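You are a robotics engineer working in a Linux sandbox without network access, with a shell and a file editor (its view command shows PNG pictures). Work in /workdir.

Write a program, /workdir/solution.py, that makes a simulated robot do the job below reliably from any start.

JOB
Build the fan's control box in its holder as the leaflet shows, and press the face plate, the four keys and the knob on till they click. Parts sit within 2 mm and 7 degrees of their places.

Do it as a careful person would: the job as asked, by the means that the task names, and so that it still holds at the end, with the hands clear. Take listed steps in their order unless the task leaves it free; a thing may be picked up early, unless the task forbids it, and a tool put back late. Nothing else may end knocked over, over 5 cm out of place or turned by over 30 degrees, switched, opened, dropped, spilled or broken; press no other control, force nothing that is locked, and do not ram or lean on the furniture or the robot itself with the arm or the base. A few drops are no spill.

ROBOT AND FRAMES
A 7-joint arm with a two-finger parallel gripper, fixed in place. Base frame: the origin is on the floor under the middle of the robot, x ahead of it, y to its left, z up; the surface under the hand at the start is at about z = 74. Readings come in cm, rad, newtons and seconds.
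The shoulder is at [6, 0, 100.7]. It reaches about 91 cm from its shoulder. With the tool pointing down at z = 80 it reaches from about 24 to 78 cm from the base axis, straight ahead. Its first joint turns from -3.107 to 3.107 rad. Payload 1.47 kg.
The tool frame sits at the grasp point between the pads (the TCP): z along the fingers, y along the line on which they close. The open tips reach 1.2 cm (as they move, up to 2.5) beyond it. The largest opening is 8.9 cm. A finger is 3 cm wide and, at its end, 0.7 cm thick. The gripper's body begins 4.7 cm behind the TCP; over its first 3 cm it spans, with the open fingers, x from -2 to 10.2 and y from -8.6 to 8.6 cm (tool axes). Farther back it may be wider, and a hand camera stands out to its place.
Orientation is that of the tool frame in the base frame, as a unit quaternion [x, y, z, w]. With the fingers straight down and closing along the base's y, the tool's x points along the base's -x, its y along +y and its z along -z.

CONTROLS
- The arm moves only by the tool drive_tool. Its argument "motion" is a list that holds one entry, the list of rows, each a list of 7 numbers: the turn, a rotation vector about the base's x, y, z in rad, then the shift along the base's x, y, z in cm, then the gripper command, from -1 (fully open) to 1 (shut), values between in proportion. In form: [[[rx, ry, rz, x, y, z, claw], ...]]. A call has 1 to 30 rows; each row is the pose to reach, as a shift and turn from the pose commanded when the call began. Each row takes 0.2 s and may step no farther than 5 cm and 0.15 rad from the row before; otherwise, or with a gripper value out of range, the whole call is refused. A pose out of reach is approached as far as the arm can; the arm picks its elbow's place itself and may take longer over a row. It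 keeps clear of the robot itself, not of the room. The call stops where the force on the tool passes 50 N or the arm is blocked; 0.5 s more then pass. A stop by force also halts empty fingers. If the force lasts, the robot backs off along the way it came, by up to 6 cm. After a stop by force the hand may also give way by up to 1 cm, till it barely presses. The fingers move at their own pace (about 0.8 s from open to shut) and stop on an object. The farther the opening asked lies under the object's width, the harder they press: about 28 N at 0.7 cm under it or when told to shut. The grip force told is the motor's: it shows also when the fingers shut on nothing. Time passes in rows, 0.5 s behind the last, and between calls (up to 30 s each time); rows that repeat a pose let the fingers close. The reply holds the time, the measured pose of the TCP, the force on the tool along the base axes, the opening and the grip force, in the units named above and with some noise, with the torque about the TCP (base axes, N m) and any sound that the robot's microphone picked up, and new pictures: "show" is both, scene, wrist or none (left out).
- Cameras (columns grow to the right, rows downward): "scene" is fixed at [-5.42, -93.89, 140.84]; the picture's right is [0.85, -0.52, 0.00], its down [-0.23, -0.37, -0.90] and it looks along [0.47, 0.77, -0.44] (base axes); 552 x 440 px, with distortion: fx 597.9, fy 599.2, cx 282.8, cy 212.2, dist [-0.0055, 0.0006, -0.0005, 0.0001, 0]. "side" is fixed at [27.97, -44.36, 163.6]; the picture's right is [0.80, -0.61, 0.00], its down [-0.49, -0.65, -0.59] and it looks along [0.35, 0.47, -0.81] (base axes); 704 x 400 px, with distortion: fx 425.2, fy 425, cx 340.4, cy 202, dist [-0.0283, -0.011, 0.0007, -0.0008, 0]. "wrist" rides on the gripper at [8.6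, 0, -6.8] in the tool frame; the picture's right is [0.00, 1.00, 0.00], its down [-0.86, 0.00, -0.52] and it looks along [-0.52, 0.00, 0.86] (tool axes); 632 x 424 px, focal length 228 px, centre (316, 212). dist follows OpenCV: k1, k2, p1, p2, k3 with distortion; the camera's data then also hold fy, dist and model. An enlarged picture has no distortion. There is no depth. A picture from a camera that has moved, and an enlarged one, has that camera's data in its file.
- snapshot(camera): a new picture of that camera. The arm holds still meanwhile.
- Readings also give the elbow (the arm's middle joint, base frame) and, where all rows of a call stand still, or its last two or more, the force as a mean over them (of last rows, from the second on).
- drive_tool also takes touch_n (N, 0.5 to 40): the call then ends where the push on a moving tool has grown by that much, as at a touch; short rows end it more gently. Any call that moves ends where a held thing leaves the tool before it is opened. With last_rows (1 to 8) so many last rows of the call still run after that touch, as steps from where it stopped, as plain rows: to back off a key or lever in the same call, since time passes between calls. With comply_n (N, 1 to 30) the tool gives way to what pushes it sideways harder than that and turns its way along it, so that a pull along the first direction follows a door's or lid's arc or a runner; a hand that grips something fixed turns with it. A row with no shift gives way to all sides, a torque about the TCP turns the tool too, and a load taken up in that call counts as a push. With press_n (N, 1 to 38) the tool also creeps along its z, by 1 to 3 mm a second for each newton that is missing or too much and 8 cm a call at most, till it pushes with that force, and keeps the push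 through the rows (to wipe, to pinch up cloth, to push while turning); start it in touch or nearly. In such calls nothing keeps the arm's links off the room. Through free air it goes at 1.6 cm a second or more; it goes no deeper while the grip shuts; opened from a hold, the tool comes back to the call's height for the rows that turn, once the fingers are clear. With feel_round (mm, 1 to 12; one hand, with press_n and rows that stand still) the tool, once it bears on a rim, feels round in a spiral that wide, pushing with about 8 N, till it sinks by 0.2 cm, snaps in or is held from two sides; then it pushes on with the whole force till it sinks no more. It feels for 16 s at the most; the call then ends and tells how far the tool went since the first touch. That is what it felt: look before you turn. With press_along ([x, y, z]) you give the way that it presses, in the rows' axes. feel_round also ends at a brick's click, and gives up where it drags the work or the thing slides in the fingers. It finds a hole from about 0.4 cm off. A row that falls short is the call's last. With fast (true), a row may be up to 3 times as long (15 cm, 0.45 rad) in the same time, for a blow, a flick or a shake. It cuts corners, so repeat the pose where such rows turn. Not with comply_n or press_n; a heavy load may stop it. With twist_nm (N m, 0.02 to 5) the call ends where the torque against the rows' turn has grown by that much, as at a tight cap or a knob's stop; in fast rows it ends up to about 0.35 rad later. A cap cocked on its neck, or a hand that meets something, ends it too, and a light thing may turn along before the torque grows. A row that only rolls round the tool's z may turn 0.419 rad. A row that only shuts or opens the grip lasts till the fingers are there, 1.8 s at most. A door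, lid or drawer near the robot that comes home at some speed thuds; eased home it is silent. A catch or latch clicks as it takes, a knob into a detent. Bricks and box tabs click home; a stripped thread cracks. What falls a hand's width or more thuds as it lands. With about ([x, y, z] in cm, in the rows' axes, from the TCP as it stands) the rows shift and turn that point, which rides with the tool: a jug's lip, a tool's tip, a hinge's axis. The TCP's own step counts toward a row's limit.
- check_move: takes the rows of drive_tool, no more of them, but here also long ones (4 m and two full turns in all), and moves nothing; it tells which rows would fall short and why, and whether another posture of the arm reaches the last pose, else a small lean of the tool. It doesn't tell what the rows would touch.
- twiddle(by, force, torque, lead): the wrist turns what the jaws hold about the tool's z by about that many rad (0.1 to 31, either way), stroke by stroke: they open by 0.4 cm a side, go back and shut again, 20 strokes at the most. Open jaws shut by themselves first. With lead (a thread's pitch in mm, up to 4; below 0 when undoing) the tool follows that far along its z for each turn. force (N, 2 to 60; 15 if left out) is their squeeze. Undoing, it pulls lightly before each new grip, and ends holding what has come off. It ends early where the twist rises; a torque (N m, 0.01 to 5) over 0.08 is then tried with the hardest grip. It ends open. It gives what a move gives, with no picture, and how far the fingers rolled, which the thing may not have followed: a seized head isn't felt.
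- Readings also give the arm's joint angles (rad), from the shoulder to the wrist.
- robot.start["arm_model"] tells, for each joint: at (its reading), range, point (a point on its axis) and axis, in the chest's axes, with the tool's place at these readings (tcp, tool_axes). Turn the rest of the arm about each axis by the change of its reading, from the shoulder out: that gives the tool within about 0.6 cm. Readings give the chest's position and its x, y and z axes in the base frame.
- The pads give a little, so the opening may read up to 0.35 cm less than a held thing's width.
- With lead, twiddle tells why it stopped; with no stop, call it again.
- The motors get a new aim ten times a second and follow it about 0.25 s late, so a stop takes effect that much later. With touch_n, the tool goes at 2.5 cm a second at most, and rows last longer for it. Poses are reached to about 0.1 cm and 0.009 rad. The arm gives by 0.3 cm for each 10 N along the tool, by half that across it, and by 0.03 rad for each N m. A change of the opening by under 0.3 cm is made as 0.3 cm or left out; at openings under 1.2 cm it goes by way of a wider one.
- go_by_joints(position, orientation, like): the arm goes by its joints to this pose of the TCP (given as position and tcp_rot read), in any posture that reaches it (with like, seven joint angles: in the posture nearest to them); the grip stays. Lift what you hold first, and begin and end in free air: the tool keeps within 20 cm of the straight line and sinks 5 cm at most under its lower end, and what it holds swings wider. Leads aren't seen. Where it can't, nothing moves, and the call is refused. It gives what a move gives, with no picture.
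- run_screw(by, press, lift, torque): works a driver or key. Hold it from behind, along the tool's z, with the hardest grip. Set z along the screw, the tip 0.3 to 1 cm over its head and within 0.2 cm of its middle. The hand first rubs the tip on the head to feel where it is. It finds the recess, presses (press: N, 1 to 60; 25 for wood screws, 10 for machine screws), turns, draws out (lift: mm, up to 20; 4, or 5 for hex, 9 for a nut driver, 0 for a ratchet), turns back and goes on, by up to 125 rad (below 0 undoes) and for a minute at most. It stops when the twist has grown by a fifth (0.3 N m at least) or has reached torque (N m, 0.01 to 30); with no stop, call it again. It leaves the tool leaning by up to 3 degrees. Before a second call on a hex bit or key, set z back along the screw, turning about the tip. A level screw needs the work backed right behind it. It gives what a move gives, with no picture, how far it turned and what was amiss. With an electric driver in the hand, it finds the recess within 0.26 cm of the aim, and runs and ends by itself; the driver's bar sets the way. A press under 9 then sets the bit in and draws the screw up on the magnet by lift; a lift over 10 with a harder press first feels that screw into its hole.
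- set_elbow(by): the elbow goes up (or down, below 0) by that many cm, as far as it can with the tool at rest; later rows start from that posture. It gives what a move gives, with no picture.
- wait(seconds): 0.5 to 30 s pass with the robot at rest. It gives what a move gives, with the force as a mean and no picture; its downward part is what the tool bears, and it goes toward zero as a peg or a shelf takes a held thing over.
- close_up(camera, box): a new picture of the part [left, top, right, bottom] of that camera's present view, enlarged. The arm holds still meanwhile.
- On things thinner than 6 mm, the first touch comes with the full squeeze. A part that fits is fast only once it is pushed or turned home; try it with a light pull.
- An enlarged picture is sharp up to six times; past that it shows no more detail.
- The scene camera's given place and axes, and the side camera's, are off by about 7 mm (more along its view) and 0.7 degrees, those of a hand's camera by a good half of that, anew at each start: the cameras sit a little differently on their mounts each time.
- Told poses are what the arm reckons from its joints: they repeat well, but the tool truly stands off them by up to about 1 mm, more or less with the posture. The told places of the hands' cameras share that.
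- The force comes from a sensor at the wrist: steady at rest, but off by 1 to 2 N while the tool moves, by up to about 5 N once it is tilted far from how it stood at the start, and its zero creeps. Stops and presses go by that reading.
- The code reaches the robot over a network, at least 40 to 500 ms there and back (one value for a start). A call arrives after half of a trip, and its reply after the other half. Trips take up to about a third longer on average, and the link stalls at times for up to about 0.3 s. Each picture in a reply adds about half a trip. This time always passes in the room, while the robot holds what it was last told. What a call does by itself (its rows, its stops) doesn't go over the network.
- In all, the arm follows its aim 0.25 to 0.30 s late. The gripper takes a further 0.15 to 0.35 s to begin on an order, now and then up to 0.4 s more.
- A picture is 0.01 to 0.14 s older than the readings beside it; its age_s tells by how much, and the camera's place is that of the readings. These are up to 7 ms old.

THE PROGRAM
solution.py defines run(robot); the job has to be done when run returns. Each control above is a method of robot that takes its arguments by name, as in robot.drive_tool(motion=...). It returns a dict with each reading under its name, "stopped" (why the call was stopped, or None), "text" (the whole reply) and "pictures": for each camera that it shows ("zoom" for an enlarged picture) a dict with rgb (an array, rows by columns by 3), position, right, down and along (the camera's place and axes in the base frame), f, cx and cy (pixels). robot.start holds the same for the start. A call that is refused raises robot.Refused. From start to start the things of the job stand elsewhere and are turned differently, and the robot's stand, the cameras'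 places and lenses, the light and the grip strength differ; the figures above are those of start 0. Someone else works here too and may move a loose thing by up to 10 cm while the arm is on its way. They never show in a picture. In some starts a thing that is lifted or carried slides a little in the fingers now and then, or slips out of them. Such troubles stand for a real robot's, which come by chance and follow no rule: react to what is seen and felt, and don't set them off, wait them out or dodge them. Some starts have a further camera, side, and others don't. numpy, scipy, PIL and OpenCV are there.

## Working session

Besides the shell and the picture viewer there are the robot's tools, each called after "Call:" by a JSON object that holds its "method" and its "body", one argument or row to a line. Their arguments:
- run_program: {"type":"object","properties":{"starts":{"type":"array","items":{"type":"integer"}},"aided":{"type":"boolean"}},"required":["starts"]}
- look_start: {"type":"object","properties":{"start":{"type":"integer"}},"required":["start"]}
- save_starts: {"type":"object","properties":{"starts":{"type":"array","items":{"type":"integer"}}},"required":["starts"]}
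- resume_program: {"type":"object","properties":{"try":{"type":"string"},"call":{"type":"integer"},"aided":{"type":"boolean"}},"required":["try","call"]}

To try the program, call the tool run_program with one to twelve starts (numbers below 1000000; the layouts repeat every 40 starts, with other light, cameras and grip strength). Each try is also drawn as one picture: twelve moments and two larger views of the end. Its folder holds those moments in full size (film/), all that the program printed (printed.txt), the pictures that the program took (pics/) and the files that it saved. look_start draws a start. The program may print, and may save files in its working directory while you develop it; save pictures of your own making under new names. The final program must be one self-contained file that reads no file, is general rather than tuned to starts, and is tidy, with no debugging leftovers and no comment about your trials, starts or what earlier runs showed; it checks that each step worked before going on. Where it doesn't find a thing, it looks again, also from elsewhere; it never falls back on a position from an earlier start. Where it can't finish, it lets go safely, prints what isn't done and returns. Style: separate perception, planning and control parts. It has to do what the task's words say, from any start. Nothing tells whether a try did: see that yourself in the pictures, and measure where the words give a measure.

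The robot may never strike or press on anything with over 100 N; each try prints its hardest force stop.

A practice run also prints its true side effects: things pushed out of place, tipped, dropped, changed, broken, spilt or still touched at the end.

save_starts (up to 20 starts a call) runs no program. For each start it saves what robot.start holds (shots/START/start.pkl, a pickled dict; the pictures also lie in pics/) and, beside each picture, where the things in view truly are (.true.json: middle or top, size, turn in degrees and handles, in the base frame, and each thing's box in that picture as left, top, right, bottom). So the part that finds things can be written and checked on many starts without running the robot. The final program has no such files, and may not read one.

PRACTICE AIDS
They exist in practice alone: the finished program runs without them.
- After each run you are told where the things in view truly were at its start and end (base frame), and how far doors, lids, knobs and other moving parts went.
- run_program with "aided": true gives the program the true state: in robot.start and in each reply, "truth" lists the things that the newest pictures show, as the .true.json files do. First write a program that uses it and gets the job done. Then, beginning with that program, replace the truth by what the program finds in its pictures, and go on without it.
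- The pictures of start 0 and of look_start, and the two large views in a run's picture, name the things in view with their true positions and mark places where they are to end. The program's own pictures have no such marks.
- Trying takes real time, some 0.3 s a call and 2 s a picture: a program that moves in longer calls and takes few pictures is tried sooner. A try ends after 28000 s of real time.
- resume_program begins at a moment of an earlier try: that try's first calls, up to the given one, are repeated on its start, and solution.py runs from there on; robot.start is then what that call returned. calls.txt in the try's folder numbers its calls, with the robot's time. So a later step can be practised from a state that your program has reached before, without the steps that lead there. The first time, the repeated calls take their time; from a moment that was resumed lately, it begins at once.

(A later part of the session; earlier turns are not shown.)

```bash
cd /workdir; cat src/60_job.py
```

```text
# ======================================================================================
# The job
# ======================================================================================

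TABLE_Z = 74.0      # about; the close views of the holder correct it
# Where to try a part that doesn't go in, in the tool's x and y: first along the pads, where the hold is least sure.
INSERT_OFFSETS = ((0, 0), (0.2, 0), (-0.2, 0), (0, 0.17), (0, -0.17), (0.18, 0.17), (-0.18, -0.17), (0.18, -0.17),
                  (-0.18, 0.17))
SURE = 0.64         # the strength of a fit from which on a thing counts as recognised
PLAY = 0.4          # how far the box can shift in its holder, at the most
NARROW = 0.6        # the opening with which the fingers hide least


class Worker:
    """Gets the hand about among the things on the table."""

    def __init__(self, robot):
        self.arm = Arm(robot)
        self.eyes = Eyes(robot, self.arm)
        self.scene = Scene(TABLE_Z)
        self.load = None        # the thing in the hand
        self.hold = None        # its pose in the tool frame

    def follow_route(self, goal):
        bulk = hand_shape(round(self.arm.gap, 1)).body[::3]
        if self.load:
            bulk = np.concatenate([bulk, apply(self.hold, self.load.shape.corners)])
        *way, _ = plan_route(self.scene, self.arm.pose, goal, bulk, self.load)
        if not self.arm.move(*way, step=2.5 if self.load else 3.8):
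            raise Setback('the arm was stopped on its way')
        if way[-1][2, 3] - goal[2, 3] > 0.01 and self.arm.feel_to(goal, 5, 0.5):
            self.arm.move(way[-1])
            raise Setback('something is in the way')

    def unwind(self):
        with suppress(FellShort):
            self.follow_route(home(self.arm.pose))
        self.arm.unwind(home(self.arm.pose))

    def travel(self, goal):
        """Takes the hand over everything to the goal.  The last leg, downward, is by feel."""
        if self.arm.wound and not self.load:
            self.unwind()
        try:
            self.follow_route(goal)
        except FellShort:
            self.unwind()
            self.follow_route(goal)


class Finder(Worker):
    """Finds the things on the table, and finds them again when they have moved."""

    def __init__(self, robot):
        super().__init__(robot)
        self.table = None       # the table's colour

    def overview(self):
        """Wide pictures of the whole table."""
        views = []
        way = 1 if self.arm.pose[1, 3] < 0 else -1
        for radius, bearings in ((42, (-42, -10, 22, 54)), (68, (52, 30, 8, -14, -36))):
            for angle in np.array(bearings[::way]) * DEG:
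                self.travel(overlook(self.scene, radius, angle, 28))
                views.append(self.eyes.wide())
        return views

    def views_round(self, point):
        """Wide pictures of the table round a point."""
        views = []
        for aside in (-9, 0, 9):
            radius = np.clip(level_distance(point, SHOULDER) - abs(aside) / 2, 40, 68)
            self.travel(overlook(self.scene, radius, bearing(point) + aside / radius, 24))
            views.append(self.eyes.wide())
        return views

    def calibrate(self, guess):
        """Finds the holder exactly, and with it how the camera sits and how high the table is."""
        holder = Thing('holder', 'wood')
        views, poses = [], []
        spot = guess[:3, 3]
        for twist, lean, height, back in ((0, 12, 24, 0), (-90, 12, 24, 0), (0, 0, 18, -8), (90, 12, 24, 0),
                                          (0, 35, 25, 7)):
            eye = spot + height * UP - back * outward(spot)
            self.travel(camera_pose(eye, bearing(spot) + np.pi + twist * DEG, lean * DEG))
            view = self.eyes.zoom(apply(guess, holder.shape.corners), 2.0)
            fit = sight_holder(view, guess)
            if fit.support > 0.7:
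                views.append(view)
                poses.append(fit.pose)
        if len(views) < 3:
            return None
        fingers = []
        for gap in (4.4, NARROW):
            self.arm.open_to(gap)
            fingers.append(self.eyes.zoom(apply(self.arm.pose, corners((-1.6, -3.6, -1.5), (1.6, 3.6, 2.5)))))
        mount, fit = calibrate(views, poses, fingers)
        if fit.support < 0.65:
            return None
        pose = fit.pose
        self.eyes.mount, self.scene.table_z = mount, pose[2, 3]
        if pose[:3, 1] @ outward(spot) < 0:
            pose = pose @ turn(z=np.pi)
        holder.pose, holder.exact = pose, True
        return holder

    def look_at(self, points, margin, asides=(0,)):
        """An enlarged picture of some points, from above them or from the first of the asides that will do."""
        spot = points.mean(0)
        above = np.r_[spot[:2], self.scene.table_z + 18.5 + 0.3 * np.linalg.norm(np.ptp(points, axis=0))]
        eyes = [above + aside - back * outward(spot) for back in (0, 4, 8, 14) for aside in asides]
        self.travel(plan_look(self.scene, spot, eyes, self.arm.gap))
        return self.eyes.zoom(points, margin)

    def study(self, thing, guess, span=3.0):
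        """Looks from three sides for the thing in any pose near a place.  Tells how surely it is there, from 0 to 1."""
        thing.pose, thing.exact, thing.racked = None, False, False
        spot, floor = apply(guess, thing.shape.middle), self.scene.table_z
        spot[2] = floor + 1.2
        points = apply(shift(*spot) @ turn(z=yaw_of(guess)), corners(-thing.shape.size / 2, thing.shape.size / 2))
        views, maps = [], []
        for angle in np.array([180, 60, -60]) * DEG:
            views.append(self.look_at(points, span + 1.2, [6.5 * turn(z=bearing(spot) + angle)[:3, 0]]))
            maps.append(evidence(views[-1], thing, self.scene.standing(), self.table))
            outlines = Outlines(thing.shape, views, maps, spot, span, floor)
            if not len(outlines.centres):
                return 0.0
        fit = recognise_fallen(thing, outlines, self.scene)
        if not fit or fit.strength < 0.45 or not colour_fits(thing, fit.pose, views[0], tints(views[0], self.table)):
            return 0.0
        thing.pose = thing.shape.on(fit.pose, max(thing.shape.bottom(fit.pose), floor))
        thing.exact, thing.doubtful = True, fit.strength < SURE
        if thing.kind in RIVETS:
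            self.tell_way_up(thing)
        return fit.strength

    def tell_way_up(self, thing):
        """Looks at both faces of a contact or the rail to see at which edge its rivets are."""
        if thing.pose[2, 2] < -0.7:
            thing.pose = thing.shape.flipped(thing.pose)
        facing, seen = thing.pose[:3, 1] * (1, 1, 0), 0.0
        for side in (1, -1):
            with suppress(Setback):
                view = self.look_at(thing.corners, 1.0, [side * 14 * facing, side * 10 * facing])
                seen += rivet_evidence(thing, view, self.scene.hiding(thing))
        if seen < -0.12:
            thing.pose = thing.shape.flipped(thing.pose)

    def inspect(self, thing, guess, span=1.0):
        """Takes a close look for the thing the right way up at a place.  Tells how surely it is there, from 0 to 1."""
        thing.pose, thing.exact, thing.racked = None, False, False
        rough = replace(thing, pose=guess)
        view = self.look_at(rough.corners, span + 0.7)
        guesses = [pose for height in self.scene.rest_heights(thing)
                   for pose in turned_guesses(thing, thing.shape.laid(UP, rough.centre, height, yaw_of(guess)))]
        fit = recognise(thing, guesses, view, self.scene.hiding(rough), span, tints(view, self.table))
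        if fit is None:
            return 0.0
        sure = 0.5 if thing.kind in FIXTURES else 0.78 if self.scene.touching(replace(thing, pose=fit.pose)) else 0.65
        if fit.support > sure and fit.strength > 0.5 and self.scene.possible(thing, fit.pose):
            thing.pose, thing.exact, thing.doubtful = fit.pose, True, False
            return fit.strength
        return 0.0 if thing.kind in FIXTURES else self.study(thing, fit.pose, 1.5)

    def find(self, thing, guesses, look):
        """Looks at one guessed place after another till it is sure of the thing; else takes the likeliest."""
        found = []
        for guess in guesses:
            with suppress(Setback):
                if sureness := look(thing, guess):
                    misled = sum(level_distance(pose[:3, 3], thing.pose[:3, 3]) < 1.5 for pose in thing.lost_at)
                    found.append((sureness - 0.08 * misled, thing.pose, thing.doubtful))
                    if found[-1][0] > SURE:
                        break
        _, thing.pose, thing.doubtful = max(found, key=lambda entry: entry[0], default=(0, None, False))
        thing.exact = bool(found)
        return thing.exact

    def find_racks(self, survey):
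        """Finds the two racks, and the contacts and the rail that stand in one of them."""
        rack, spare = Thing('contact rack', 'wood'), Thing('spare rack', 'wood')
        places = [pose for _, pose in survey.patches('rack', 1.3, 19, 2.8, 2)]
        metal = survey.layer('orange', 2.0) + survey.layer('yellow', 2.0)
        places.sort(key=lambda pose: -metal[survey.footprint(rack.shape, pose, 0)].mean())
        for thing, guess in zip((rack, spare), places):
            self.scene.things.append(thing)
            if not self.inspect(thing, guess, 1.5):
                thing.pose = guess
            survey.claim(thing.shape, thing.pose, 0.6)
        if rack.pose is None:
            raise Stuck('the rack of the contacts was not found')
        copper = survey.layer('orange', 2.0) - survey.layer('yellow', 2.0)
        if (copper * apply(inv(rack.pose), survey.grid)[..., 0])[survey.footprint(rack.shape, rack.pose, 0)].sum() > 0:
            rack.pose = rack.pose @ turn(z=np.pi)
        for part in Thing('contact', 'orange'), Thing('rail', 'yellow'):
            for slot in self.scene.free_slots(part):
                self.scene.things.append(replace(part, pose=slot, exact=True, racked=True))

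    def take_stock(self, parts):
        """Finds the leaflet, the holder, the racks and the parts."""
        self.arm.unwind(home(self.arm.pose))
        self.arm.open_to(NARROW)
        views = self.overview()
        self.table = table_colour(views)
        survey = Survey(views, self.table, self.scene.table_z)
        leaflet = Thing('leaflet', 'paper', survey.leaflet())
        self.scene.things.append(leaflet)
        holder = next(filter(None, map(self.calibrate, survey.candidates(Thing('holder', 'wood')))), None)
        if holder is None:
            raise Stuck('the holder was not found')
        self.scene.things.append(holder)
        for view in views:
            view.mount = self.eyes.mount
        leaflet.pose = Survey(views, self.table, self.scene.table_z).leaflet()
        survey = Survey(views, self.table, self.scene.table_z, leaflet.pose)
        self.scene.top = survey.top
        survey.claim(holder.shape, holder.pose, 0.0)
        self.find_racks(survey)
        for thing in sorted(parts, key=lambda thing: -np.prod(thing.shape.size[:2])):
            self.scene.things.append(thing)
            if self.find(thing, survey.candidates(thing), self.inspect):
                survey.claim(thing.shape, thing.pose)
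        block, bar = Thing('block', 'wood'), self.scene.the('bar')
        self.scene.things.append(block)
        raised = bar.exact and bar.shape.bottom(bar.pose) > self.scene.table_z + 0.6
        if not self.find(block, survey.candidates(block), self.inspect) and raised:
            block.pose = block.shape.laid(UP, bar.centre, self.scene.table_z, yaw_of(bar.pose))
        for thing in parts:
            if thing.doubtful and thing.pose is not None:     # it may lean on something that was found after it
                self.find(thing, [thing.pose], self.study)
        if any(thing.pose is None for thing in parts):
            self.search(views, holder.centre)

    def look_again(self, thing):
        """Makes sure of a thing that may have moved or toppled.  Tells whether it is still about there."""
        guess = thing.pose
        plain = tilt_of(guess) < 2 * DEG and thing.kind not in RIVETS     # these show only from the side
        return plain and self.inspect(thing, guess) or self.study(thing, guess)

    def recheck(self, views, near):
        """Takes a close look at those loose things near a point that wide pictures don't show where they were."""
        for thing in self.scene.loose():
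            if thing.pose is not None and not thing.racked and level_distance(thing.centre, near) < 14 + thing.radius:
                if assess(thing.shape, thing.pose, views, self.scene.hiding(thing)).strength < 0.55:
                    self.look_again(thing)

    def leads(self, thing, survey, near):
        """Where a missing thing may be: where it was last, on the open table, or on and among the others."""
        yield from thing.lost_at[-1:]
        tried = []
        for in_the_open in (True, False):
            survey.free = survey.top.copy()
            for other in self.scene.standing(thing):
                if in_the_open or other.tint == thing.tint or other.kind == 'leaflet':
                    survey.claim(other.shape, other.pose, None if in_the_open and other.kind != 'leaflet' else 0.4)
            for pose in survey.fallen(thing, near, 0.5 * in_the_open):
                if all(level_distance(pose[:3, 3], other[:3, 3]) > 1.5 for other in tried):
                    tried.append(pose)
                    yield pose

    def search(self, views, near):
        """Looks for the missing things, with the help of wide pictures."""
        survey = Survey(views, self.table, self.scene.table_z, self.scene.the('leaflet').pose)
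        things = sorted(self.scene.loose(), key=lambda thing: -thing.radius)
        if any(thing.pose is None for thing in things):
            for thing in things:
                if thing.doubtful and thing.pose is not None:
                    thing.lose(thing.pose)
        for thing in things:
            if thing.pose is None:
                slots = [slot for slot in self.scene.free_slots(thing)
                         if any(level_distance(slot[:3, 3], pose[:3, 3]) < 10 for pose in thing.lost_at)]
                if not self.find(thing, slots, self.inspect):
                    self.find(thing, self.leads(thing, survey, near), self.study)


class Handler(Finder):
    """Picks parts up and sets them down."""

    def __init__(self, robot):
        super().__init__(robot)
        self.grasp = None       # how the load is held

    def look_over(self, thing, goal):
        """Two pictures of the thing with the hand turned as for the grasp.  Tells whether it is still there."""
        high, near = plan_look_over(self.scene, thing, goal, self.arm.gap)
        self.travel(high)
        others = self.scene.hiding(thing)
        above = self.eyes.zoom(thing.corners, 0.8)
        rough = scan(thing.visible, [thing.pose], [above], 0.2 if thing.racked else 0.35, others, 0.05)[0]
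        fit = refine(thing.visible, rough, [above], FLAT, others)
        if fit.support < 0.45:
            return False
        thing.pose = fit.pose
        self.travel(near)
        fit = pinpoint(thing, [above, self.eyes.zoom(thing.corners, 0.8)], others, self.scene.rest_heights(thing))
        thing.pose = fit.pose
        return fit.support > 0.4

    def lower_round(self, thing, grasp):
        """Brings the open fingers down round the thing.  Tells whether they got there."""
        goal = thing.pose @ grasp.tool
        self.arm.move(lifted(goal, self.arm.pose[2, 3] - goal[2, 3]))
        shut, opened = (apply(goal, hand_shape(round(gap, 1)).body)[:, 2].min() for gap in (grasp.width, self.arm.gap))
        bottom = thing.shape.bottom(thing.pose)
        if shut > bottom + 0.12 or bottom > self.scene.table_z + 0.35:
            return not self.arm.feel_to(goal, 3) or self.arm.pose[2, 3] < goal[2, 3] + 0.25
        # A flat thing leaves no room for error, so the table is felt for.
        if self.arm.feel_to(lifted(goal, 0.5), 3):
            return False
        if self.arm.feel_to(lifted(goal, -0.7), 2, 0.1):
            self.arm.move(lifted(self.arm.pose, opened - shut + 0.04))
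        return -0.5 < self.arm.pose[2, 3] - goal[2, 3] < 0.3

    def pick(self, thing, grasp):
        self.arm.open_to(grasp.opening)
        goal = thing.pose @ grasp.tool
        reached = self.look_over(thing, goal) and self.lower_round(thing, grasp)
        if reached:
            self.arm.shut()
        if not reached or not 0.6 * thing.shape.size.min() < self.arm.gap < grasp.width + 0.3:
            self.arm.open_to(grasp.opening)
            self.arm.move(lifted(self.arm.pose, 3), step=1.5)
            thing.lose(thing.pose)
            thing.missed_with += (goal,)
            raise Setback(f'the {thing.name} is not where it was')
        view = self.eyes.zoom(thing.corners, 0.8)
        around = [(shape, inv(view.tool) @ pose) for shape, pose in self.scene.hiding(thing)]
        expected = squared_up(thing, inv(view.tool) @ thing.pose, inv(grasp.tool))
        self.hold = refine(thing.visible, expected, [view.in_hand()], GRIPPED, around).pose
        thing.racked = False
        self.load, self.grasp, self.arm.held = thing, grasp, self.arm.gap
        self.arm.rise(1.2, 0.4)

    def check_hold(self, widely, *also):
        """Follows a slide of the load in the fingers, in a picture that also shows further points."""
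        thing = self.load
        thing.pose = self.arm.pose @ self.hold
        view = self.eyes.zoom(np.concatenate([thing.corners, *also]), 2.5 if also else 1.5)
        self.hold = follow_slide(thing.shape, self.hold, view, self.scene.hiding(thing), widely)
        thing.pose = self.arm.pose @ self.hold
        return view

    def release(self, spare):
        self.load.pose = self.load.right_way_up(self.arm.pose @ self.hold)
        self.load = None
        self.arm.open_to(self.arm.gap + spare)

    def set_down(self, near, suits=None):
        """Stands the load on free table near a point, if possible in a pose that suits what comes next."""
        thing, grasp = self.load, self.grasp
        spots = list(islice(plan_set_down(self.scene, thing, self.hold, grasp, near), 20 if suits else 1))
        if not spots:
            raise Stuck(f'there is no room to put the {thing.name} down')
        spot = next((spot for spot in spots if suits and suits(*self.scene.supposing(thing, thing.right_way_up(spot)))),
                    spots[0])
        self.scene.shunned.append(apply(spot, thing.shape.middle))
        self.travel(shift(z=2.0) @ spot @ inv(self.hold))
        self.check_hold(True)
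        self.arm.move(shift(z=2.0) @ spot @ inv(self.hold))
        self.arm.feel_to(shift(z=-0.8) @ spot @ inv(self.hold), 2, 0.12)
        self.release(1.2)
        thing.pose = resting(thing.pose, thing.shape, [self.scene.table_z])
        self.arm.move(lifted(self.arm.pose, max(3, np.ptp(thing.corners[:, 2]) + 1)), step=1.0)
        if not self.look_again(thing):
            raise Setback(f'the {thing.name} did not stay where it was put')
        self.scene.shunned.pop()

    def push(self, thing, gap, start, end):
        """Pushes a part along with the fingers."""
        self.arm.open_to(gap)
        self.travel(start)
        self.arm.feel_to(end, 8, 0.4)
        thing.pose = shift(*(self.arm.pose - start)[:3, 3]) @ thing.pose
        self.arm.move(shift(*(0.4 * unit((start - end)[:3, 3]))) @ self.arm.pose)
        self.arm.rise(3)
        self.arm.open_to(NARROW)
        if not self.study(thing, thing.pose):
            raise Setback(f'the {thing.name} did not go where it was pushed')

    def rearrange(self, thing, step):
        """Rights a part, or moves it or what is in its way, so that it can be grasped for its step."""
        # A bar that leans on its long edge would roll up between the pads, so it is rather pushed flat.
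        if thing.kind == 'bar' and abs(thing.pose[2, 1]) > 0.4 and (stroke := plan_push(self.scene, thing)):
            self.push(thing, *stroke)
            return
        now = turns_left(thing, face_of(thing.pose))
        for turns in range(now + 1):
            if grasp := plan_any_grasp(self.scene, thing, turns):
                self.pick(thing, grasp)
                self.set_down(thing.centre, lambda scene, moved: plan_any_grasp(scene, moved, turns - 1) if turns
                              else plan_grasp(scene, moved, step))
                return
        stroke = plan_push(self.scene, thing)
        for other in self.scene.neighbours(thing):
            grasp = plan_any_grasp(self.scene, other, turns_left(other, face_of(other.pose)))
            if grasp and (not stroke or plan_any_grasp(self.scene.supposing(other, None)[0], thing, now)):
                self.pick(other, grasp)
                self.set_down(other.centre + 15 * unit(other.centre - thing.centre))
                return
        if stroke:
            self.push(thing, *stroke)
        elif self.scene.wary:
            self.scene.wary = False
        else:
            raise Stuck(f'the {thing.name} cannot be grasped where it lies')


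class Builder(Handler):
    """Puts the parts into the box."""

    def seat(self, step):
        return self.scene.the(step.base).pose @ step.seat

    def locate_base(self, step, view, part):
        """Measures anew where the thing that takes the part is, unless the part hides it."""
        if step.kind == 'plate':
            return
        base = self.scene.the(step.base)
        others = [(other.shape, other.pose) for other in self.scene.standing(base) if other.built_in or other is part]
        rough = scan(base.shape, [base.pose], [view], 0.25, others, 0.04)[0]
        fit = refine(base.shape, rough, [view], FLAT, others, 0.1)
        if fit.support > 0.4 and level_distance(fit.pose[:3, 3], self.scene.the('holder').centre) < PLAY:
            base.pose = fit.pose

    def insert(self, step):
        """Lines the load up over its seat and lets it down into it by feel."""
        thing, across = self.load, self.scene.the(step.base).pose[:3, 1]

        def goal(height):
            return shift(z=height) @ self.seat(step) @ turn(z=self.grasp.seat_turn) @ inv(self.hold)

        high = goal(self.scene.table_z + CRUISE + 0.5 - self.seat(step)[2, 3])
        # The hold is checked beside the holder, where the camera has plain table behind the load.
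        beyond = across @ (self.arm.pose - high)[:3, 3] > 0 and across @ high[:3, 0] < 0.5
        self.travel(shift(*((7 if beyond and reachable(shift(*(7 * across)) @ high) else -7) * across)) @ high)
        view = self.check_hold(True)
        if refine(thing.shape, thing.pose, [view], ARM_ERROR, self.scene.hiding(thing), 0.1).support < 0.3:
            raise Setback(f'the {thing.name} is not in the hand as it should be')
        self.travel(goal(step.entry + 0.6))
        for offset in INSERT_OFFSETS:
            self.locate_base(step, self.check_hold(False, apply(self.seat(step), thing.shape.corners)), thing)
            points, aside = apply(self.hold, thing.shape.corners), shift(*offset)
            for _ in range(2):
                self.arm.move(goal(step.entry + 0.3) @ aside)
                if np.abs(apply(self.arm.pose, points) - apply(goal(0) @ aside, points))[:, :2].max() < 0.07:
                    break
            self.arm.feel_to(goal(-0.35) @ aside, 6, 0.15)
            if self.arm.pose[2, 3] - goal(0)[2, 3] < (step.entry + 0.2 if step.kind == 'knob' else 0.35):
                self.release(0.6)
                self.arm.rise(step.entry + 3)
                return
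            self.arm.move(goal(step.entry + 0.6), step=1.0)
        raise Setback(f'the {thing.name} does not go in')

    def press(self, step, thing):
        """Presses a part with the shut fingers, harder and harder, till it clicks."""
        self.arm.shut()
        spot, yaw = ((-0.6, 2.1), 0) if step.kind == 'plate' else ((0, 0), -np.pi / 2)
        goal = self.seat(step) @ shift(*spot, thing.shape.size[2] + tip_reach(0)) @ turn(z=yaw) @ TOOL_DOWN
        self.travel(shift(z=1.4 if step.kind == 'knob' else 0.8) @ goal)
        heard = self.arm.snaps
        for force in (12, 24, 34, 40):
            # The arm gives outward under a push from below, so the stroke leans inward.
            self.arm.feel_to(shift(*(-3.2 * (UP + 0.1 * outward(goal[:3, 3])))) @ goal, force, 0.15)
            self.arm.move(shift(z=0.5) @ goal, step=1.5)
            if self.arm.snaps > heard:
                self.arm.rise(3)
                return
        raise Stuck(f'the {thing.name} did not click')

    def in_seat(self, step, thing, slack):
        """Whether two pictures out of three, from different sides, show the thing in its seat or up to slack above."""
        base = self.scene.the(step.base)
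        within = inv(base.pose) @ thing.pose
        aside = 9 * self.arm.pose[:3, 1]
        votes = []
        for asides in (None, [0], [aside, -aside]):
            view = self.look_at(thing.corners, 2.5, asides) if asides else self.eyes.zoom(thing.corners, 2.5)
            self.locate_base(step, view, thing)
            thing.pose = base.pose @ within
            off = offset_seen(thing, view, self.scene.hiding(thing), slack)
            # The plate may have drawn the case along, unseen.
            votes.append(off is not None and np.linalg.norm(off) < (PLAY if step.kind == 'plate' else 0.21))
            if votes.count(votes[-1]) == 2:
                break
        if votes[-1]:
            thing.pose = shift(*off) @ thing.pose
        return votes[-1]

    def advance(self, step, parts):
        """Does the next thing towards a step.  Tells whether the step is done."""
        thing, grasp = next(((thing, grasp) for thing in parts if (grasp := plan_grasp(self.scene, thing, step))),
                            (parts[0], None))
        if grasp is None:
            self.rearrange(thing, step)
            return False
        self.pick(thing, grasp)
        heard = self.arm.snaps
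        try:
            self.insert(step)
        except Slipped:
            if level_distance((self.arm.pose @ self.hold)[:3, 3], self.seat(step)[:3, 3]) > 0.5:
                raise
            self.load = None
        thing.pose = self.seat(step) @ turn(z=grasp.seat_turn)
        loose = step.snaps and self.arm.snaps == heard
        if not self.in_seat(step, thing, step.entry if loose else 0.0):
            thing.lose(thing.pose)
            raise Setback(f'the {thing.name} is not in its place')
        thing.built_in = True
        if loose:
            self.press(step, thing)
        return True

    def build_in(self, step):
        """Does one step of the leaflet; after a setback it looks round and tries again."""
        parts = [thing for thing in self.scene.loose() if (thing.kind, thing.tint) == (step.kind, step.tint)]
        upset, trouble, self.scene.wary = None, 'it took too many tries', True
        for _ in range(20):
            try:
                if self.load:
                    self.set_down(self.arm.pose[:3, 3])
                if upset is not None:
                    self.arm.open_to(NARROW)
                    views = self.views_round(upset)
                    self.recheck(views, upset)
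                    self.search(views, upset)
                if all(thing.pose is None for thing in parts):
                    self.arm.open_to(NARROW)
                    self.search(self.overview(), self.seat(step)[:3, 3] if upset is None else upset)
                upset, known = None, [thing for thing in parts if thing.pose is not None]
                if not known:
                    raise Stuck(f'the {parts[0].name} was not found')
                if self.advance(step, known):
                    return
            except Setback as setback:
                upset, trouble = self.arm.pose[:3, 3] if upset is None else upset, str(setback)
                if self.load and not self.arm.held:
                    self.load.lose(self.arm.pose @ self.hold)
                    self.load = None
        raise Stuck(trouble)

    def withdraw(self):
        """Puts down whatever is held and takes the hand away."""
        with suppress(Stuck, Setback):
            if self.load:
                self.set_down(self.arm.pose[:3, 3])
        self.follow_route(home(self.arm.pose))


def run(robot):
    builder, steps = Builder(robot), leaflet_steps()
    try:
        builder.take_stock([Thing(step.kind, step.tint) for step in steps if step.kind not in RACKED])
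        while steps:
            builder.build_in(steps[0])
            steps.pop(0)
    except (Stuck, Setback, robot.Refused) as trouble:
        print(f'Stopped, as {trouble}.  Not built in:', ', '.join(Thing(step.kind, step.tint).name for step in steps))
    with suppress(Stuck, Setback, robot.Refused):
        builder.withdraw()
```

```bash
cd /workdir; cat src/40_planning.py
```

```text
# ======================================================================================
# Planning
# ======================================================================================

SHOULDER = np.array([6.0, 0.0, 100.7])
CRUISE = 6.5        # height over the table of the lowest point of hand and load on their way
STRETCH, UTMOST_STRETCH = 64.0, 64.6    # from shoulder to wrist: as a rule, and with the elbow all but straight
FIXTURES = ('leaflet', 'holder', 'contact rack', 'spare rack', 'block')


class Stuck(Exception):
    """Something can't be done."""


class Setback(Exception):
    """Something went wrong that another try may mend."""


def bearing(point):
    return np.arctan2(point[1] - SHOULDER[1], point[0] - SHOULDER[0])


def outward(point):
    return np.array([np.cos(bearing(point)), np.sin(bearing(point)), 0])


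def lean_and_roll(pose):
    """A tool pose's lean (a level rotation vector) and its turn about the vertical.

    The roll is counted so that it passes no stop of the wrist: half a turn more than the tool's
    bearing has the camera on the side away from the robot."""
    axis = np.cross(-UP, pose[:3, 2])
    size = np.linalg.norm(axis)
    lean = axis / max(size, 1e-9) * np.arctan2(size, -pose[2, 2])
    middle = bearing(pose[:3, 3]) + np.pi
    return lean, middle + wrap(yaw_of(turn(*-lean) @ pose @ inv(TOOL_DOWN)) - middle)


def wrist_twist(pose):
    """How far the wrist is turned from the middle of its range."""
    return abs(lean_and_roll(pose)[1] - bearing(pose[:3, 3]) - np.pi)


def reachable(pose, twist=140 * DEG, stretch=STRETCH):
    flange = pose[:3, 3] - 24.7 * pose[:3, 2] - SHOULDER
    across = flange - (flange @ pose[:3, 2]) * pose[:3, 2]
    wrist = flange - 7.6 * across / np.linalg.norm(across)
    return np.linalg.norm(wrist) < stretch and np.hypot(*flange[:2]) > 20 and wrist_twist(pose) <= twist


def approachable(pose, stretch=STRETCH):
    """Whether the tool can come down to a pose from where it travels."""
    return reachable(pose, stretch=stretch) and reachable(shift(z=CRUISE) @ pose)


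def lifted(pose, height):
    """A tool pose raised by that much, as nearly straight up as can be without moving across the fingers."""
    way = UP - pose[2, 1] * pose[:3, 1]
    return shift(*(way * height / way[2])) @ pose


def between(start, end, step, turn_step=0.13):
    """Tool poses from start (left out) to end, at most step apart."""
    (lean0, roll0), (lean1, roll1) = lean_and_roll(start), lean_and_roll(end)
    way = end[:3, 3] - start[:3, 3]
    angle = abs(roll1 - roll0) + np.linalg.norm(lean1 - lean0)
    count = int(np.ceil(max(np.linalg.norm(way) / step, angle / turn_step, 1e-6)))
    return [shift(*(start[:3, 3] + t * way)) @ turn(*(lean0 + t * (lean1 - lean0)))
            @ turn(z=roll0 + t * (roll1 - roll0)) @ TOOL_DOWN for t in np.arange(1, count + 1) / count]


class Scene:
    """What is known to stand on the table."""

    def __init__(self, table_z):
        self.table_z = table_z
        self.top = None     # the survey's map of the table top
        self.things = []
        self.shunned = []   # places where setting a thing down went wrong
        self.wary = True    # whether plans keep wider margins than they must

    def the(self, kind):
        return next(thing for thing in self.things if thing.kind == kind)

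    def standing(self, *but):
        return [thing for thing in self.things if thing.pose is not None and thing not in but]

    def loose(self):
        return [thing for thing in self.things if thing.kind not in FIXTURES and not thing.built_in]

    def neighbours(self, thing):
        """The loose things on the table that may be in the way of the hand at this one, nearest first."""
        def apart(other):
            return level_distance(other.centre, thing.centre) - other.radius - thing.radius

        others = [other for other in self.loose() if other is not thing and other.pose is not None and not other.racked]
        return sorted((other for other in others if apart(other) < 9), key=apart)

    def supposing(self, thing, pose):
        """A scene and a thing like these, but with the thing elsewhere."""
        scene, moved = copy.copy(self), replace(thing, pose=pose)
        scene.things = [moved if other is thing else other for other in self.things]
        return scene, moved

    def free_slots(self, thing):
        """The poses that a contact or the rail would have in the empty slots of their rack."""
        poses = [self.the('contact rack').pose @ shift(x, 0, RACK_FLOOR) for x in RACK_X.get(thing.kind, ())]
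        return [pose for pose in poses
                if all(level_distance(pose[:3, 3], other.centre) > 0.5 for other in self.standing() if other.racked)]

    def rest_heights(self, thing):
        """The heights at which a loose thing's underside may rest."""
        raised = {'bar': SHAPES['block'].size[2], 'contact': RACK_FLOOR, 'rail': RACK_FLOOR}
        return [self.table_z] + ([self.table_z + raised[thing.kind]] if thing.kind in raised else [])

    def touching(self, thing, *but):
        """The things that are near enough for this one to lean on."""
        outline = apply(thing.pose, thing.shape.skin(0.5))
        return [other for other in self.standing(thing, *but) if other.kind != 'leaflet'
                and other.shape.distance(apply(inv(other.pose), outline)).min() < 1.2]

    def ledges(self, thing, *but):
        """The heights of the table and of the tops of the things near this one."""
        return self.rest_heights(thing) + [apply(other.pose, corners(*bound))[:, 2].max()
                                           for other in self.touching(thing, *but) for bound in other.shape.bounds]

    def possible(self, thing, pose):
        """Whether a loose thing can be there without sinking into the table or into another thing."""
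        core = apply(pose, thing.shape.skin(0.4, 0.18))
        for other in self.standing(thing):
            if other.built_in and other.kind in INMATES.get(thing.kind, ()):
                continue
            local = apply(inv(other.pose), core)
            if other.kind == 'contact rack' and thing.kind in RACKED:
                local = local[(np.abs(local[:, 1]) > 0.3) | (local[:, 2] < RACK_FLOOR - 0.1)]   # outside its slots
            if other.exact and not other.doubtful and other.shape.distance(local).min(initial=1) < 0:
                return False
        return core[:, 2].min() > self.table_z - 0.07

    def hiding(self, thing, *but):
        """Shapes and poses of the things that may hide some of this one."""
        return [(other.shape, other.pose) for other in self.standing(thing, *but) if other.kind != 'leaflet'
                and np.linalg.norm(other.centre - thing.centre) < 6 + (other.shape.size[0] + thing.shape.size[0]) / 2]

    def clearance(self, points, *but):
        """The room between the points and the things, up to 2 cm; roughly known ones get a wider berth."""
        room = 2.0
        for thing in self.standing(*but):
            berth = 0.5 if self.wary and not thing.exact else 0.0
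            local = apply(inv(thing.pose), points)
            local = local[((local > thing.shape.low - room - berth) & (local < thing.shape.high + room + berth)).all(1)]
            if len(local):
                room = min(room, thing.shape.distance(local).min() - berth)
        return room

    def hand_room(self, pose, gap, *but):
        points = apply(pose, hand_shape(round(gap, 1)).body)
        return -1.0 if points[:, 2].min() < self.table_z else self.clearance(points, *but)

    def clear_sight(self, pose, thing):
        """Whether nothing stands between the camera, with the tool at that pose, and the thing."""
        return self.clearance(np.linspace(apply(pose, CAMERA_IN_TOOL[:3, 3]), thing.centre, 20)[:14], thing) > 0.7


def plan_route(scene, start, end, bulk, load=None):
    """Poses that lead from start to end: up, across (round the leaflet if need be) and down.

    bulk holds points of the hand and its load in the tool frame."""
    def raised(pose, extra=0.0):
        lack = scene.table_z + CRUISE + extra - apply(pose, bulk)[:, 2].min()
        return shift(z=max(lack, 0)) @ pose

    def drawn_in(pose, by):
        return shift(*(-by * outward(pose[:3, 3]))) @ pose

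    def free(route):
        for a, b in zip(route, route[1:]):
            for pose in between(a, b, 3.0, turn_step=0.25)[:-1]:
                points = apply(pose, bulk)
                if not reachable(pose, np.pi) or points[:, 2].min() < scene.table_z + CRUISE - 1.2:
                    return False
                if scene.clearance(points, load) < 0.3:
                    return False
        return True

    for extra in (0, 2, 5, 9, 14):
        first, last = raised(start, extra), raised(end, extra)
        for by_first, by_last in ((0, 0), (0, 10), (10, 0), (10, 10), (20, 20), (-8, -8)):
            route = [first, drawn_in(first, by_first), drawn_in(last, by_last), last]
            if free(route):
                return route + [end]
    raise Setback('no free way was found for the hand')


def camera_pose(eye, roll, lean):
    """The tool pose that has the camera at eye, leaning so that the camera looks more downward."""
    pose = turn(z=roll) @ TOOL_DOWN @ turn(y=lean)
    return shift(*(eye - apply(pose, CAMERA_IN_TOOL[:3, 3]))) @ pose


def overlook(scene, radius, angle, height):
    """The tool pose that has the camera look straight down from a place given round the shoulder."""
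    eye = np.r_[SHOULDER[:2] + radius * np.array([np.cos(angle), np.sin(angle)]), scene.table_z + height]
    return camera_pose(eye, angle + np.pi, 31 * DEG)


def home(pose):
    """A tool pose on the same bearing, high over the near side of the table."""
    angle = np.clip(bearing(pose[:3, 3]), -0.7, 0.7)
    return place(*(SHOULDER[:2] + 40 * np.array([np.cos(angle), np.sin(angle)])), 100, angle + np.pi) @ TOOL_DOWN


def in_sight(tool, point, lowest):
    """Whether the camera has the point well in its picture, which ends at that slope towards the fingers."""
    right, down, along = apply(inv(tool @ CAMERA_IN_TOOL), point)
    return -0.62 * along < down < lowest * along and abs(right) < 0.8 * along


def plan_look(scene, point, eyes, gap):
    """A tool pose from which the camera sees the point past the fingers, from the first of the eyes that will do."""
    for eye, lean, twist in product(eyes, (12, 25, 38, 52), (0, -45, 45, -90, 90)):
        pose = camera_pose(eye, bearing(point) + np.pi + twist * DEG, lean * DEG)
        if in_sight(pose, point, 0.15) and reachable(pose) and scene.hand_room(pose, gap) > 1.0:
            return pose
    raise Setback('no place was found to look from')


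def plan_look_over(scene, thing, goal, gap):
    """Two tool poses, turned as for a grasp, to see the thing from: well above it, and just short of it."""
    tips, top = apply(goal, hand_shape(round(gap, 1)).body)[:, 2].min(), thing.corners[:, 2].max()
    high = shift(z=max(scene.table_z + CRUISE, top + 2) - tips) @ goal
    ahead = (apply(inv(goal), thing.corners)[:, 0].max() - 1.5) * goal[:3, 0]
    offset = (goal[:3, 3] + ahead - apply(high, CAMERA_IN_TOOL[:3, 3])) * (1, 1, 0)
    choices = [shift(*(share * offset)) @ high for share in (1, 0.7, 0.4, -0.5)]
    first = next((pose for pose in choices if in_sight(pose, goal[:3, 3] + ahead, 0.6) and reachable(pose)
                  and scene.hand_room(pose, gap) > 0.5), high)
    return first, lifted(goal, top + 0.6 - tips)


@dataclass
class Step:
    """One part's way into the box."""
    kind: str
    tint: str
    base: str           # the thing that it is lined up with
    seat: np.ndarray    # its place, in the frame of that thing
    entry: float        # how far above its place it first meets something
    grips: list         # (turn of the hand, x, y, height of the finger tips) in the seated part's frame
    snaps: bool = False


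def leaflet_steps():
    """The steps as the leaflet shows them."""
    def across(offsets, tips):
        return [(yaw, x, 0, tips) for x in offsets for yaw in (0, np.pi)]

    middle = (0, 1.5, -1.5, 3, -3)
    steps = [Step('case', 'cream', 'holder', shift(z=HOLDER_FLOOR), 0.8, across(middle, 0.92))]
    steps += [Step('stem', 'black', 'case', shift(x, 0, CASE_FLOOR), 1.2, [(0, 0, 0, 2.3)]) for x in STEM_X]
    steps += [Step('bar', 'steel', 'case', shift(-3, 0, CASE_TOP), 2.8, across((0, 1.2, -1.2, 2.4, -2.4), 0.04))]
    steps += [Step('contact', 'orange', 'case', shift(x, CONTACT_Y, CASE_FLOOR), 0.9, [(-np.pi / 2, 0, -1.15, 1.3)])
              for x in STEM_X[:3]]
    ends = [(0, 5.1, 0, 1.58), (np.pi, -5.1, 0, 1.58)]
    steps += [Step('rail', 'yellow', 'case', shift(-3, RAIL_Y, CASE_FLOOR), 0.6, ends),
              Step('timer', 'metal', 'case', shift(TIMER_X, 0, CASE_FLOOR), 0.7, across((0,), 1.35)),
              Step('lamp', 'orange', 'case', shift(LAMP_X, 0, CASE_FLOOR), 1.0, across((0.45,), 2.4)),
              Step('plate', 'grey', 'case', shift(z=CASE_TOP), 2.9, across(middle, 0.4), True)]
    steps += [Step('key', tint, 'plate', shift(x, 0, 2.05), 0.75, [(0, -0.4, 0, 0.55)], True)
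              for tint, x in zip(('blue', 'yellow', 'white', 'red'), STEM_X)]
    return steps + [Step('knob', 'black', 'plate', shift(TIMER_X, 0, 1.85), 1.05, across((0,), 0.4), True)]


@dataclass
class Grasp:
    tool: np.ndarray            # the tool's pose in the part's frame
    width: float
    opening: float
    seat_turn: float = 0.0      # by how much the part's frame is turned once it is seated
    up: tuple = (0, 0, 1)       # the direction of its own that is to be up if it is set down


def width_across(thing, yaw):
    if thing.symmetry == 0:
        return thing.shape.size[0]
    return abs(np.sin(yaw)) * thing.shape.size[0] + abs(np.cos(yaw)) * thing.shape.size[1]


def like_turns(thing):
    """The turns about its z that leave a part as it was."""
    return np.arange(0, 2 * np.pi - 0.01, thing.symmetry or 15 * DEG)


def widest_opening(scene, thing, pose, width):
    """An opening with which the fingers get round the thing, and the room that they have then."""
    for spare in (1.4, 0.7):
        room = scene.hand_room(pose, width + spare, thing)
        if room > 0.25:
            break
    return width + spare, room


def plan_grasp(scene, thing, step):
    """The best grasp that suits both where the thing stands and its seat, or None."""
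    if tilt_of(thing.pose) > 30 * DEG:
        return None
    seat = scene.the(step.base).pose @ step.seat
    options = []
    for rank, (yaw, x, y, tips) in enumerate(step.grips):
        width = width_across(thing, yaw)
        tool = shift(x, y, tips + tip_reach(width)) @ turn(z=yaw) @ TOOL_DOWN
        if not reachable(seat @ tool):
            continue
        for like in like_turns(thing):
            pose = thing.pose @ turn(z=like) @ tool
            if approachable(pose) and not thing.eludes(pose):
                opening, room = widest_opening(scene, thing, pose, width)
                if room > 0.1:
                    merit = min(room, 0.8) + 0.3 * (opening - width) - 0.03 * rank - 0.1 * wrist_twist(pose)
                    options.append((merit, Grasp(turn(z=like) @ tool, width, opening, -like)))
    return max(options, key=lambda option: option[0], default=(0, None))[1]


def turns_left(thing, up):
    """How many quarter turns between the fingers it takes to right a part that has this direction up."""
    if up[2] > 0.7 or up[2] < -0.7 and thing.kind in REVERSIBLE:
        return 0
    return 1 if abs(up[2]) < 0.7 and extent(thing, unit(np.cross(up, UP))) < WIDEST - 1.5 else 2


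def extent(thing, way):
    """A part's size along a direction of its own."""
    size = thing.shape.size
    return np.abs(way) @ size if thing.symmetry else np.hypot(*way[:2]) * size[0] + abs(way[2]) * size[2]


def closings(thing):
    """Directions of its own along which the fingers may close on a part, and by how much they are off flush."""
    up = thing.pose[2, :3]
    if thing.symmetry == 0:
        ways = [turn(z=angle)[:3, 0] for angle in np.arange(12) * 15 * DEG]
        return [(way, 0.0) for way in ways if abs(way @ up) < 0.3]
    found = []
    for axis in np.eye(3):
        if abs(axis @ up) < 0.8:
            level = unit(axis - (axis @ up) * up)
            askews = [0] if thing.radius > 3 else np.arange(-4, 5) * 8 * DEG
            ways = [turn(*(up * askew))[:3, :3] @ level for askew in askews]
            found += [(way, np.arccos(way @ axis)) for way in ways if way @ axis < 0.995]
            found += [(axis, 0.0)]
    return [(way, askew) for way, askew in found if extent(thing, way) < WIDEST - 1.5]


def pad_contacts(thing, way):
    """Points in a part's middle plane that pads closing along a direction of its own would press on."""
    axis = np.abs(way).argmax()
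    widest = [bound for bound in thing.shape.bounds
              if bound[0][axis] < thing.shape.low[axis] + 0.1 or bound[1][axis] > thing.shape.high[axis] - 0.1]
    low, high = np.min(widest, (0, 1)), np.max(widest, (0, 1))
    free = (np.arange(3) != axis) if thing.symmetry else UP
    lines = [np.linspace(a + 0.03, b - 0.03, 5 + int(3 * (b - a) / thing.shape.size.min())) if spread else [(a + b) / 2]
             for a, b, spread in zip(low, high, free)]
    return lattice(*lines)


def pinches(thing, way, lean):
    """Tool poses in a part's frame that close along a way with the hand leaning so.

    Gives their common turn and, for each, the TCP, how deep it bites and how far from the part's middle."""
    down = unit((thing.pose[2, :3] @ way) * way - thing.pose[2, :3])
    tool = np.eye(4)
    tool[:3, :3] = np.column_stack([np.cross(way, down), way, down]) @ turn(y=lean)[:3, :3]
    width = round(extent(thing, way), 1)
    tips = tip_reach(width) * tool[:3, 2]
    across = np.cross(way, down)
    reach = extent(thing, across) / 2 + 1.5
    lifts = [lift for lift in (0.04, 0.3, 0.6, 1, 1.5, 2, 3, 5, 7, 10, 15) if lift < np.ptp(thing.corners[:, 2])]
    stations, lifts = (grid.ravel() for grid in np.meshgrid(np.linspace(-reach, reach, 15 + int(2 * reach)), lifts))
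    origins = thing.shape.middle - tips + stations[:, None] * across
    lowest = apply(thing.pose, origins)[:, 2] + (hand_shape(width).body @ (thing.pose @ tool)[2, :3]).min()
    origins += ((thing.shape.bottom(thing.pose) + lifts - lowest) / (thing.pose[2, :3] @ down))[:, None] * down
    contacts = pad_contacts(thing, way)
    points = (contacts - (origins + tips)[:, None]) @ tool[:3, :3]
    depths = np.minimum(1.47 - np.abs(points[..., 0]), np.minimum(-0.13 - points[..., 2], 3.2 + points[..., 2]))
    levers = np.where(depths > 0.05, np.linalg.norm(contacts - thing.shape.middle, axis=1), np.inf).min(1)
    good = depths.max(1) > 0.1
    return tool, origins[good], depths.max(1)[good], levers[good]


def grasp_options(thing, turns):
    """Rated grasps with which a part can be set down again with so many quarter turns left to do."""
    shape, now = thing.shape, thing.pose[2, :3]
    options = []
    for (axis, askew), sign, lean in product(closings(thing), (1, -1), np.arange(-35, 61, 5) * DEG):
        way, width = sign * axis, extent(thing, axis)
        tool, origins, bites, levers = pinches(thing, way, lean)
        first = X if abs(way[2]) > 0.5 else UP
        ups = [now] if askew else [first, -first, np.cross(way, first), np.cross(first, way)]
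        for up in ups:
            last_lean = np.arctan2(up @ tool[:3, 0], -up @ tool[:3, 2])
            if not len(bites) or turns_left(thing, up) != turns or not -36 * DEG < last_lean < 61 * DEG:
                continue
            lowest = (origins - shape.middle) @ up + (hand_shape(round(width, 1)).body @ (up @ tool[:3, :3])).min()
            off_middle = np.abs((origins + 1.5 * tool[:3, 2] - shape.middle) @ tool[:3, 0])
            merits = (2 * np.minimum(bites, 0.6) - 0.15 * levers - 0.05 * off_middle - 2.5 * askew - abs(way @ now)
                      - abs(lean) * (1.0 if lean > 0 else 2.2) - 0.5 * abs(last_lean))
            # A part that comes to lie on its broadest face may be let go just above the table.
            spare = lowest + extent(thing, up) / 2 - 0.03
            merits += 4 * np.minimum(spare, 0)
            clear = np.flatnonzero(spare > (-0.28 if extent(thing, up) < shape.size.min() + 0.01 else 0))
            ranked = clear[np.argsort(-merits[clear])]
            picks = np.unique(np.round(np.geomspace(1, len(ranked), 10)).astype(int)) - 1 if len(ranked) else []
            for k in ranked[picks]:
                grasp = Grasp(shift(*origins[k]) @ tool, width, 0, up=up)
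                options.append((merits[k] - 0.1 * wrist_twist(thing.pose @ grasp.tool), grasp))
    return [grasp for _, grasp in sorted(options, key=lambda option: -option[0])]


def plan_any_grasp(scene, thing, turns):
    """The best grasp that will do to move the thing and leave it so many quarter turns from upright, or None."""
    tight = None
    for grasp in grasp_options(thing, turns):
        pose = thing.pose @ grasp.tool
        if approachable(pose, STRETCH if scene.wary else UTMOST_STRETCH) and not thing.eludes(pose):
            grasp.opening, room = widest_opening(scene, thing, pose, grasp.width)
            hand = apply(grasp.tool, hand_shape(round(grasp.opening, 1)).body)
            if room > 0.1 and thing.shape.distance(hand).min() > 0:
                if room > 0.3 and scene.clear_sight(pose, thing):
                    return grasp
                tight = tight or grasp
    return tight


def plan_set_down(scene, thing, hold, grasp, near):
    """Poses for a thing held so on free table, well within reach and nearest to a point first."""
    spots = [SHOULDER[:2] + radius * np.array([np.cos(angle), np.sin(angle)])
             for radius in range(39, 64, 3) for angle in np.arange(-36, 50, 4) * DEG]
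    spots = [spot for spot in spots if all(level_distance(spot, other) > 5 for other in scene.shunned)]
    outline = thing.shape.skin(1.0)
    for spot in sorted(spots, key=lambda spot: level_distance(spot, near)):
        poses = [thing.shape.laid(grasp.up, spot, scene.table_z, yaw) for yaw in np.arange(12) * 30 * DEG]
        for pose in sorted(poses, key=lambda pose: wrist_twist(pose @ inv(hold)))[:7]:
            around = np.concatenate([apply(pose, outline) + (x, y, 0) for x in (-2, 2) for y in (-2, 2)])
            tool = shift(z=0.6) @ pose @ inv(hold)
            if (scene.top[Survey.cells(around)].all() and scene.clearance(around, thing) > 1.0
                    and approachable(tool) and scene.hand_room(tool, grasp.opening, thing) > 1.0):
                yield pose


def push_ways(scene, thing):
    """Directions and lengths of pushes that leave a part freer or better within reach, best first."""
    outline = apply(thing.pose, thing.shape.skin(0.6)) + 0.15 * UP

    def ease(by):
        dropped = outline + by - (outline[:, 2].min() - scene.table_z) * UP
        distance = level_distance(thing.centre + by, SHOULDER)
        return min(scene.clearance(dropped, thing), 1.8) - 0.25 * max(distance - 68.5, 38 - distance, 0)

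    side = thing.pose[:3, np.argmax(thing.shape.size * (np.abs(thing.pose[2, :3]) < 0.7))]
    now, snug, rated = ease(0), min(scene.clearance(outline, thing), 0.2) - 0.12, []
    for angle in np.arange(0, 360, 90 if thing.radius > 3 else 45) * DEG:
        way = turn(z=np.arctan2(side[1], side[0]) + angle)[:3, 0]
        gains = [(0.0, 0)]
        for length in np.arange(1, 22):
            moved = outline + length * way
            if scene.clearance(moved, thing) < snug or not scene.top[Survey.cells(moved)].all():
                break
            gains.append((ease(length * way) - now - 0.035 * length, length))
        rated.append((*max(gains), way))
    return [(way, length) for gain, length, way in sorted(rated, key=lambda entry: -entry[0]) if gain > 0.15]


def plan_push(scene, thing):
    """For a part that can't be grasped: an opening, and the two ends of a stroke that pushes it elsewhere; or None."""
    outline = apply(thing.pose, thing.shape.skin(0.4))
    tilt, top = np.cross(outward(thing.centre), UP), outline[:, 2].max()
    for way, length in push_ways(scene, thing):
        across = np.cross(UP, way)
        wide = np.ptp(outline @ across)
        asides = [aside for aside in (0, 1, -1, 2, -2, 3, -3) if abs(aside) < wide / 2 + 0.9]
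        lifts = [lift for lift in (0.12, 0.5, 0.9, 1.3, 1.8, 2.3, 2.8) if scene.table_z + lift < top - 0.2]
        for aside, lean, twist, lift in product(asides, (0, 15, 25, 35, 45), (90, -90, 0, 180), lifts):
            gap = 4.4 if wide > 8 and twist in (0, 180) else 0.0
            pose = turn(*(lean * DEG * tilt)) @ turn(z=np.arctan2(way[1], way[0]) + twist * DEG) @ TOOL_DOWN
            points = apply(pose, hand_shape(gap).body)
            height = scene.table_z + lift - points[:, 2].min()
            front = (points[points[:, 2] + height < top + 0.2] @ way).max()
            behind = (outline @ way).min() - front - 0.4
            start = shift(*((thing.centre @ across + aside) * across + behind * way + height * UP)) @ pose
            stroke = between(start, shift(*((length + 0.4) * way)) @ start, 1.5)
            if approachable(start) and reachable(stroke[-1]):
                if all(scene.hand_room(at, gap, thing) > 0.1 for at in [start, *stroke]):
                    return gap, start, stroke[-1]
    return None
```

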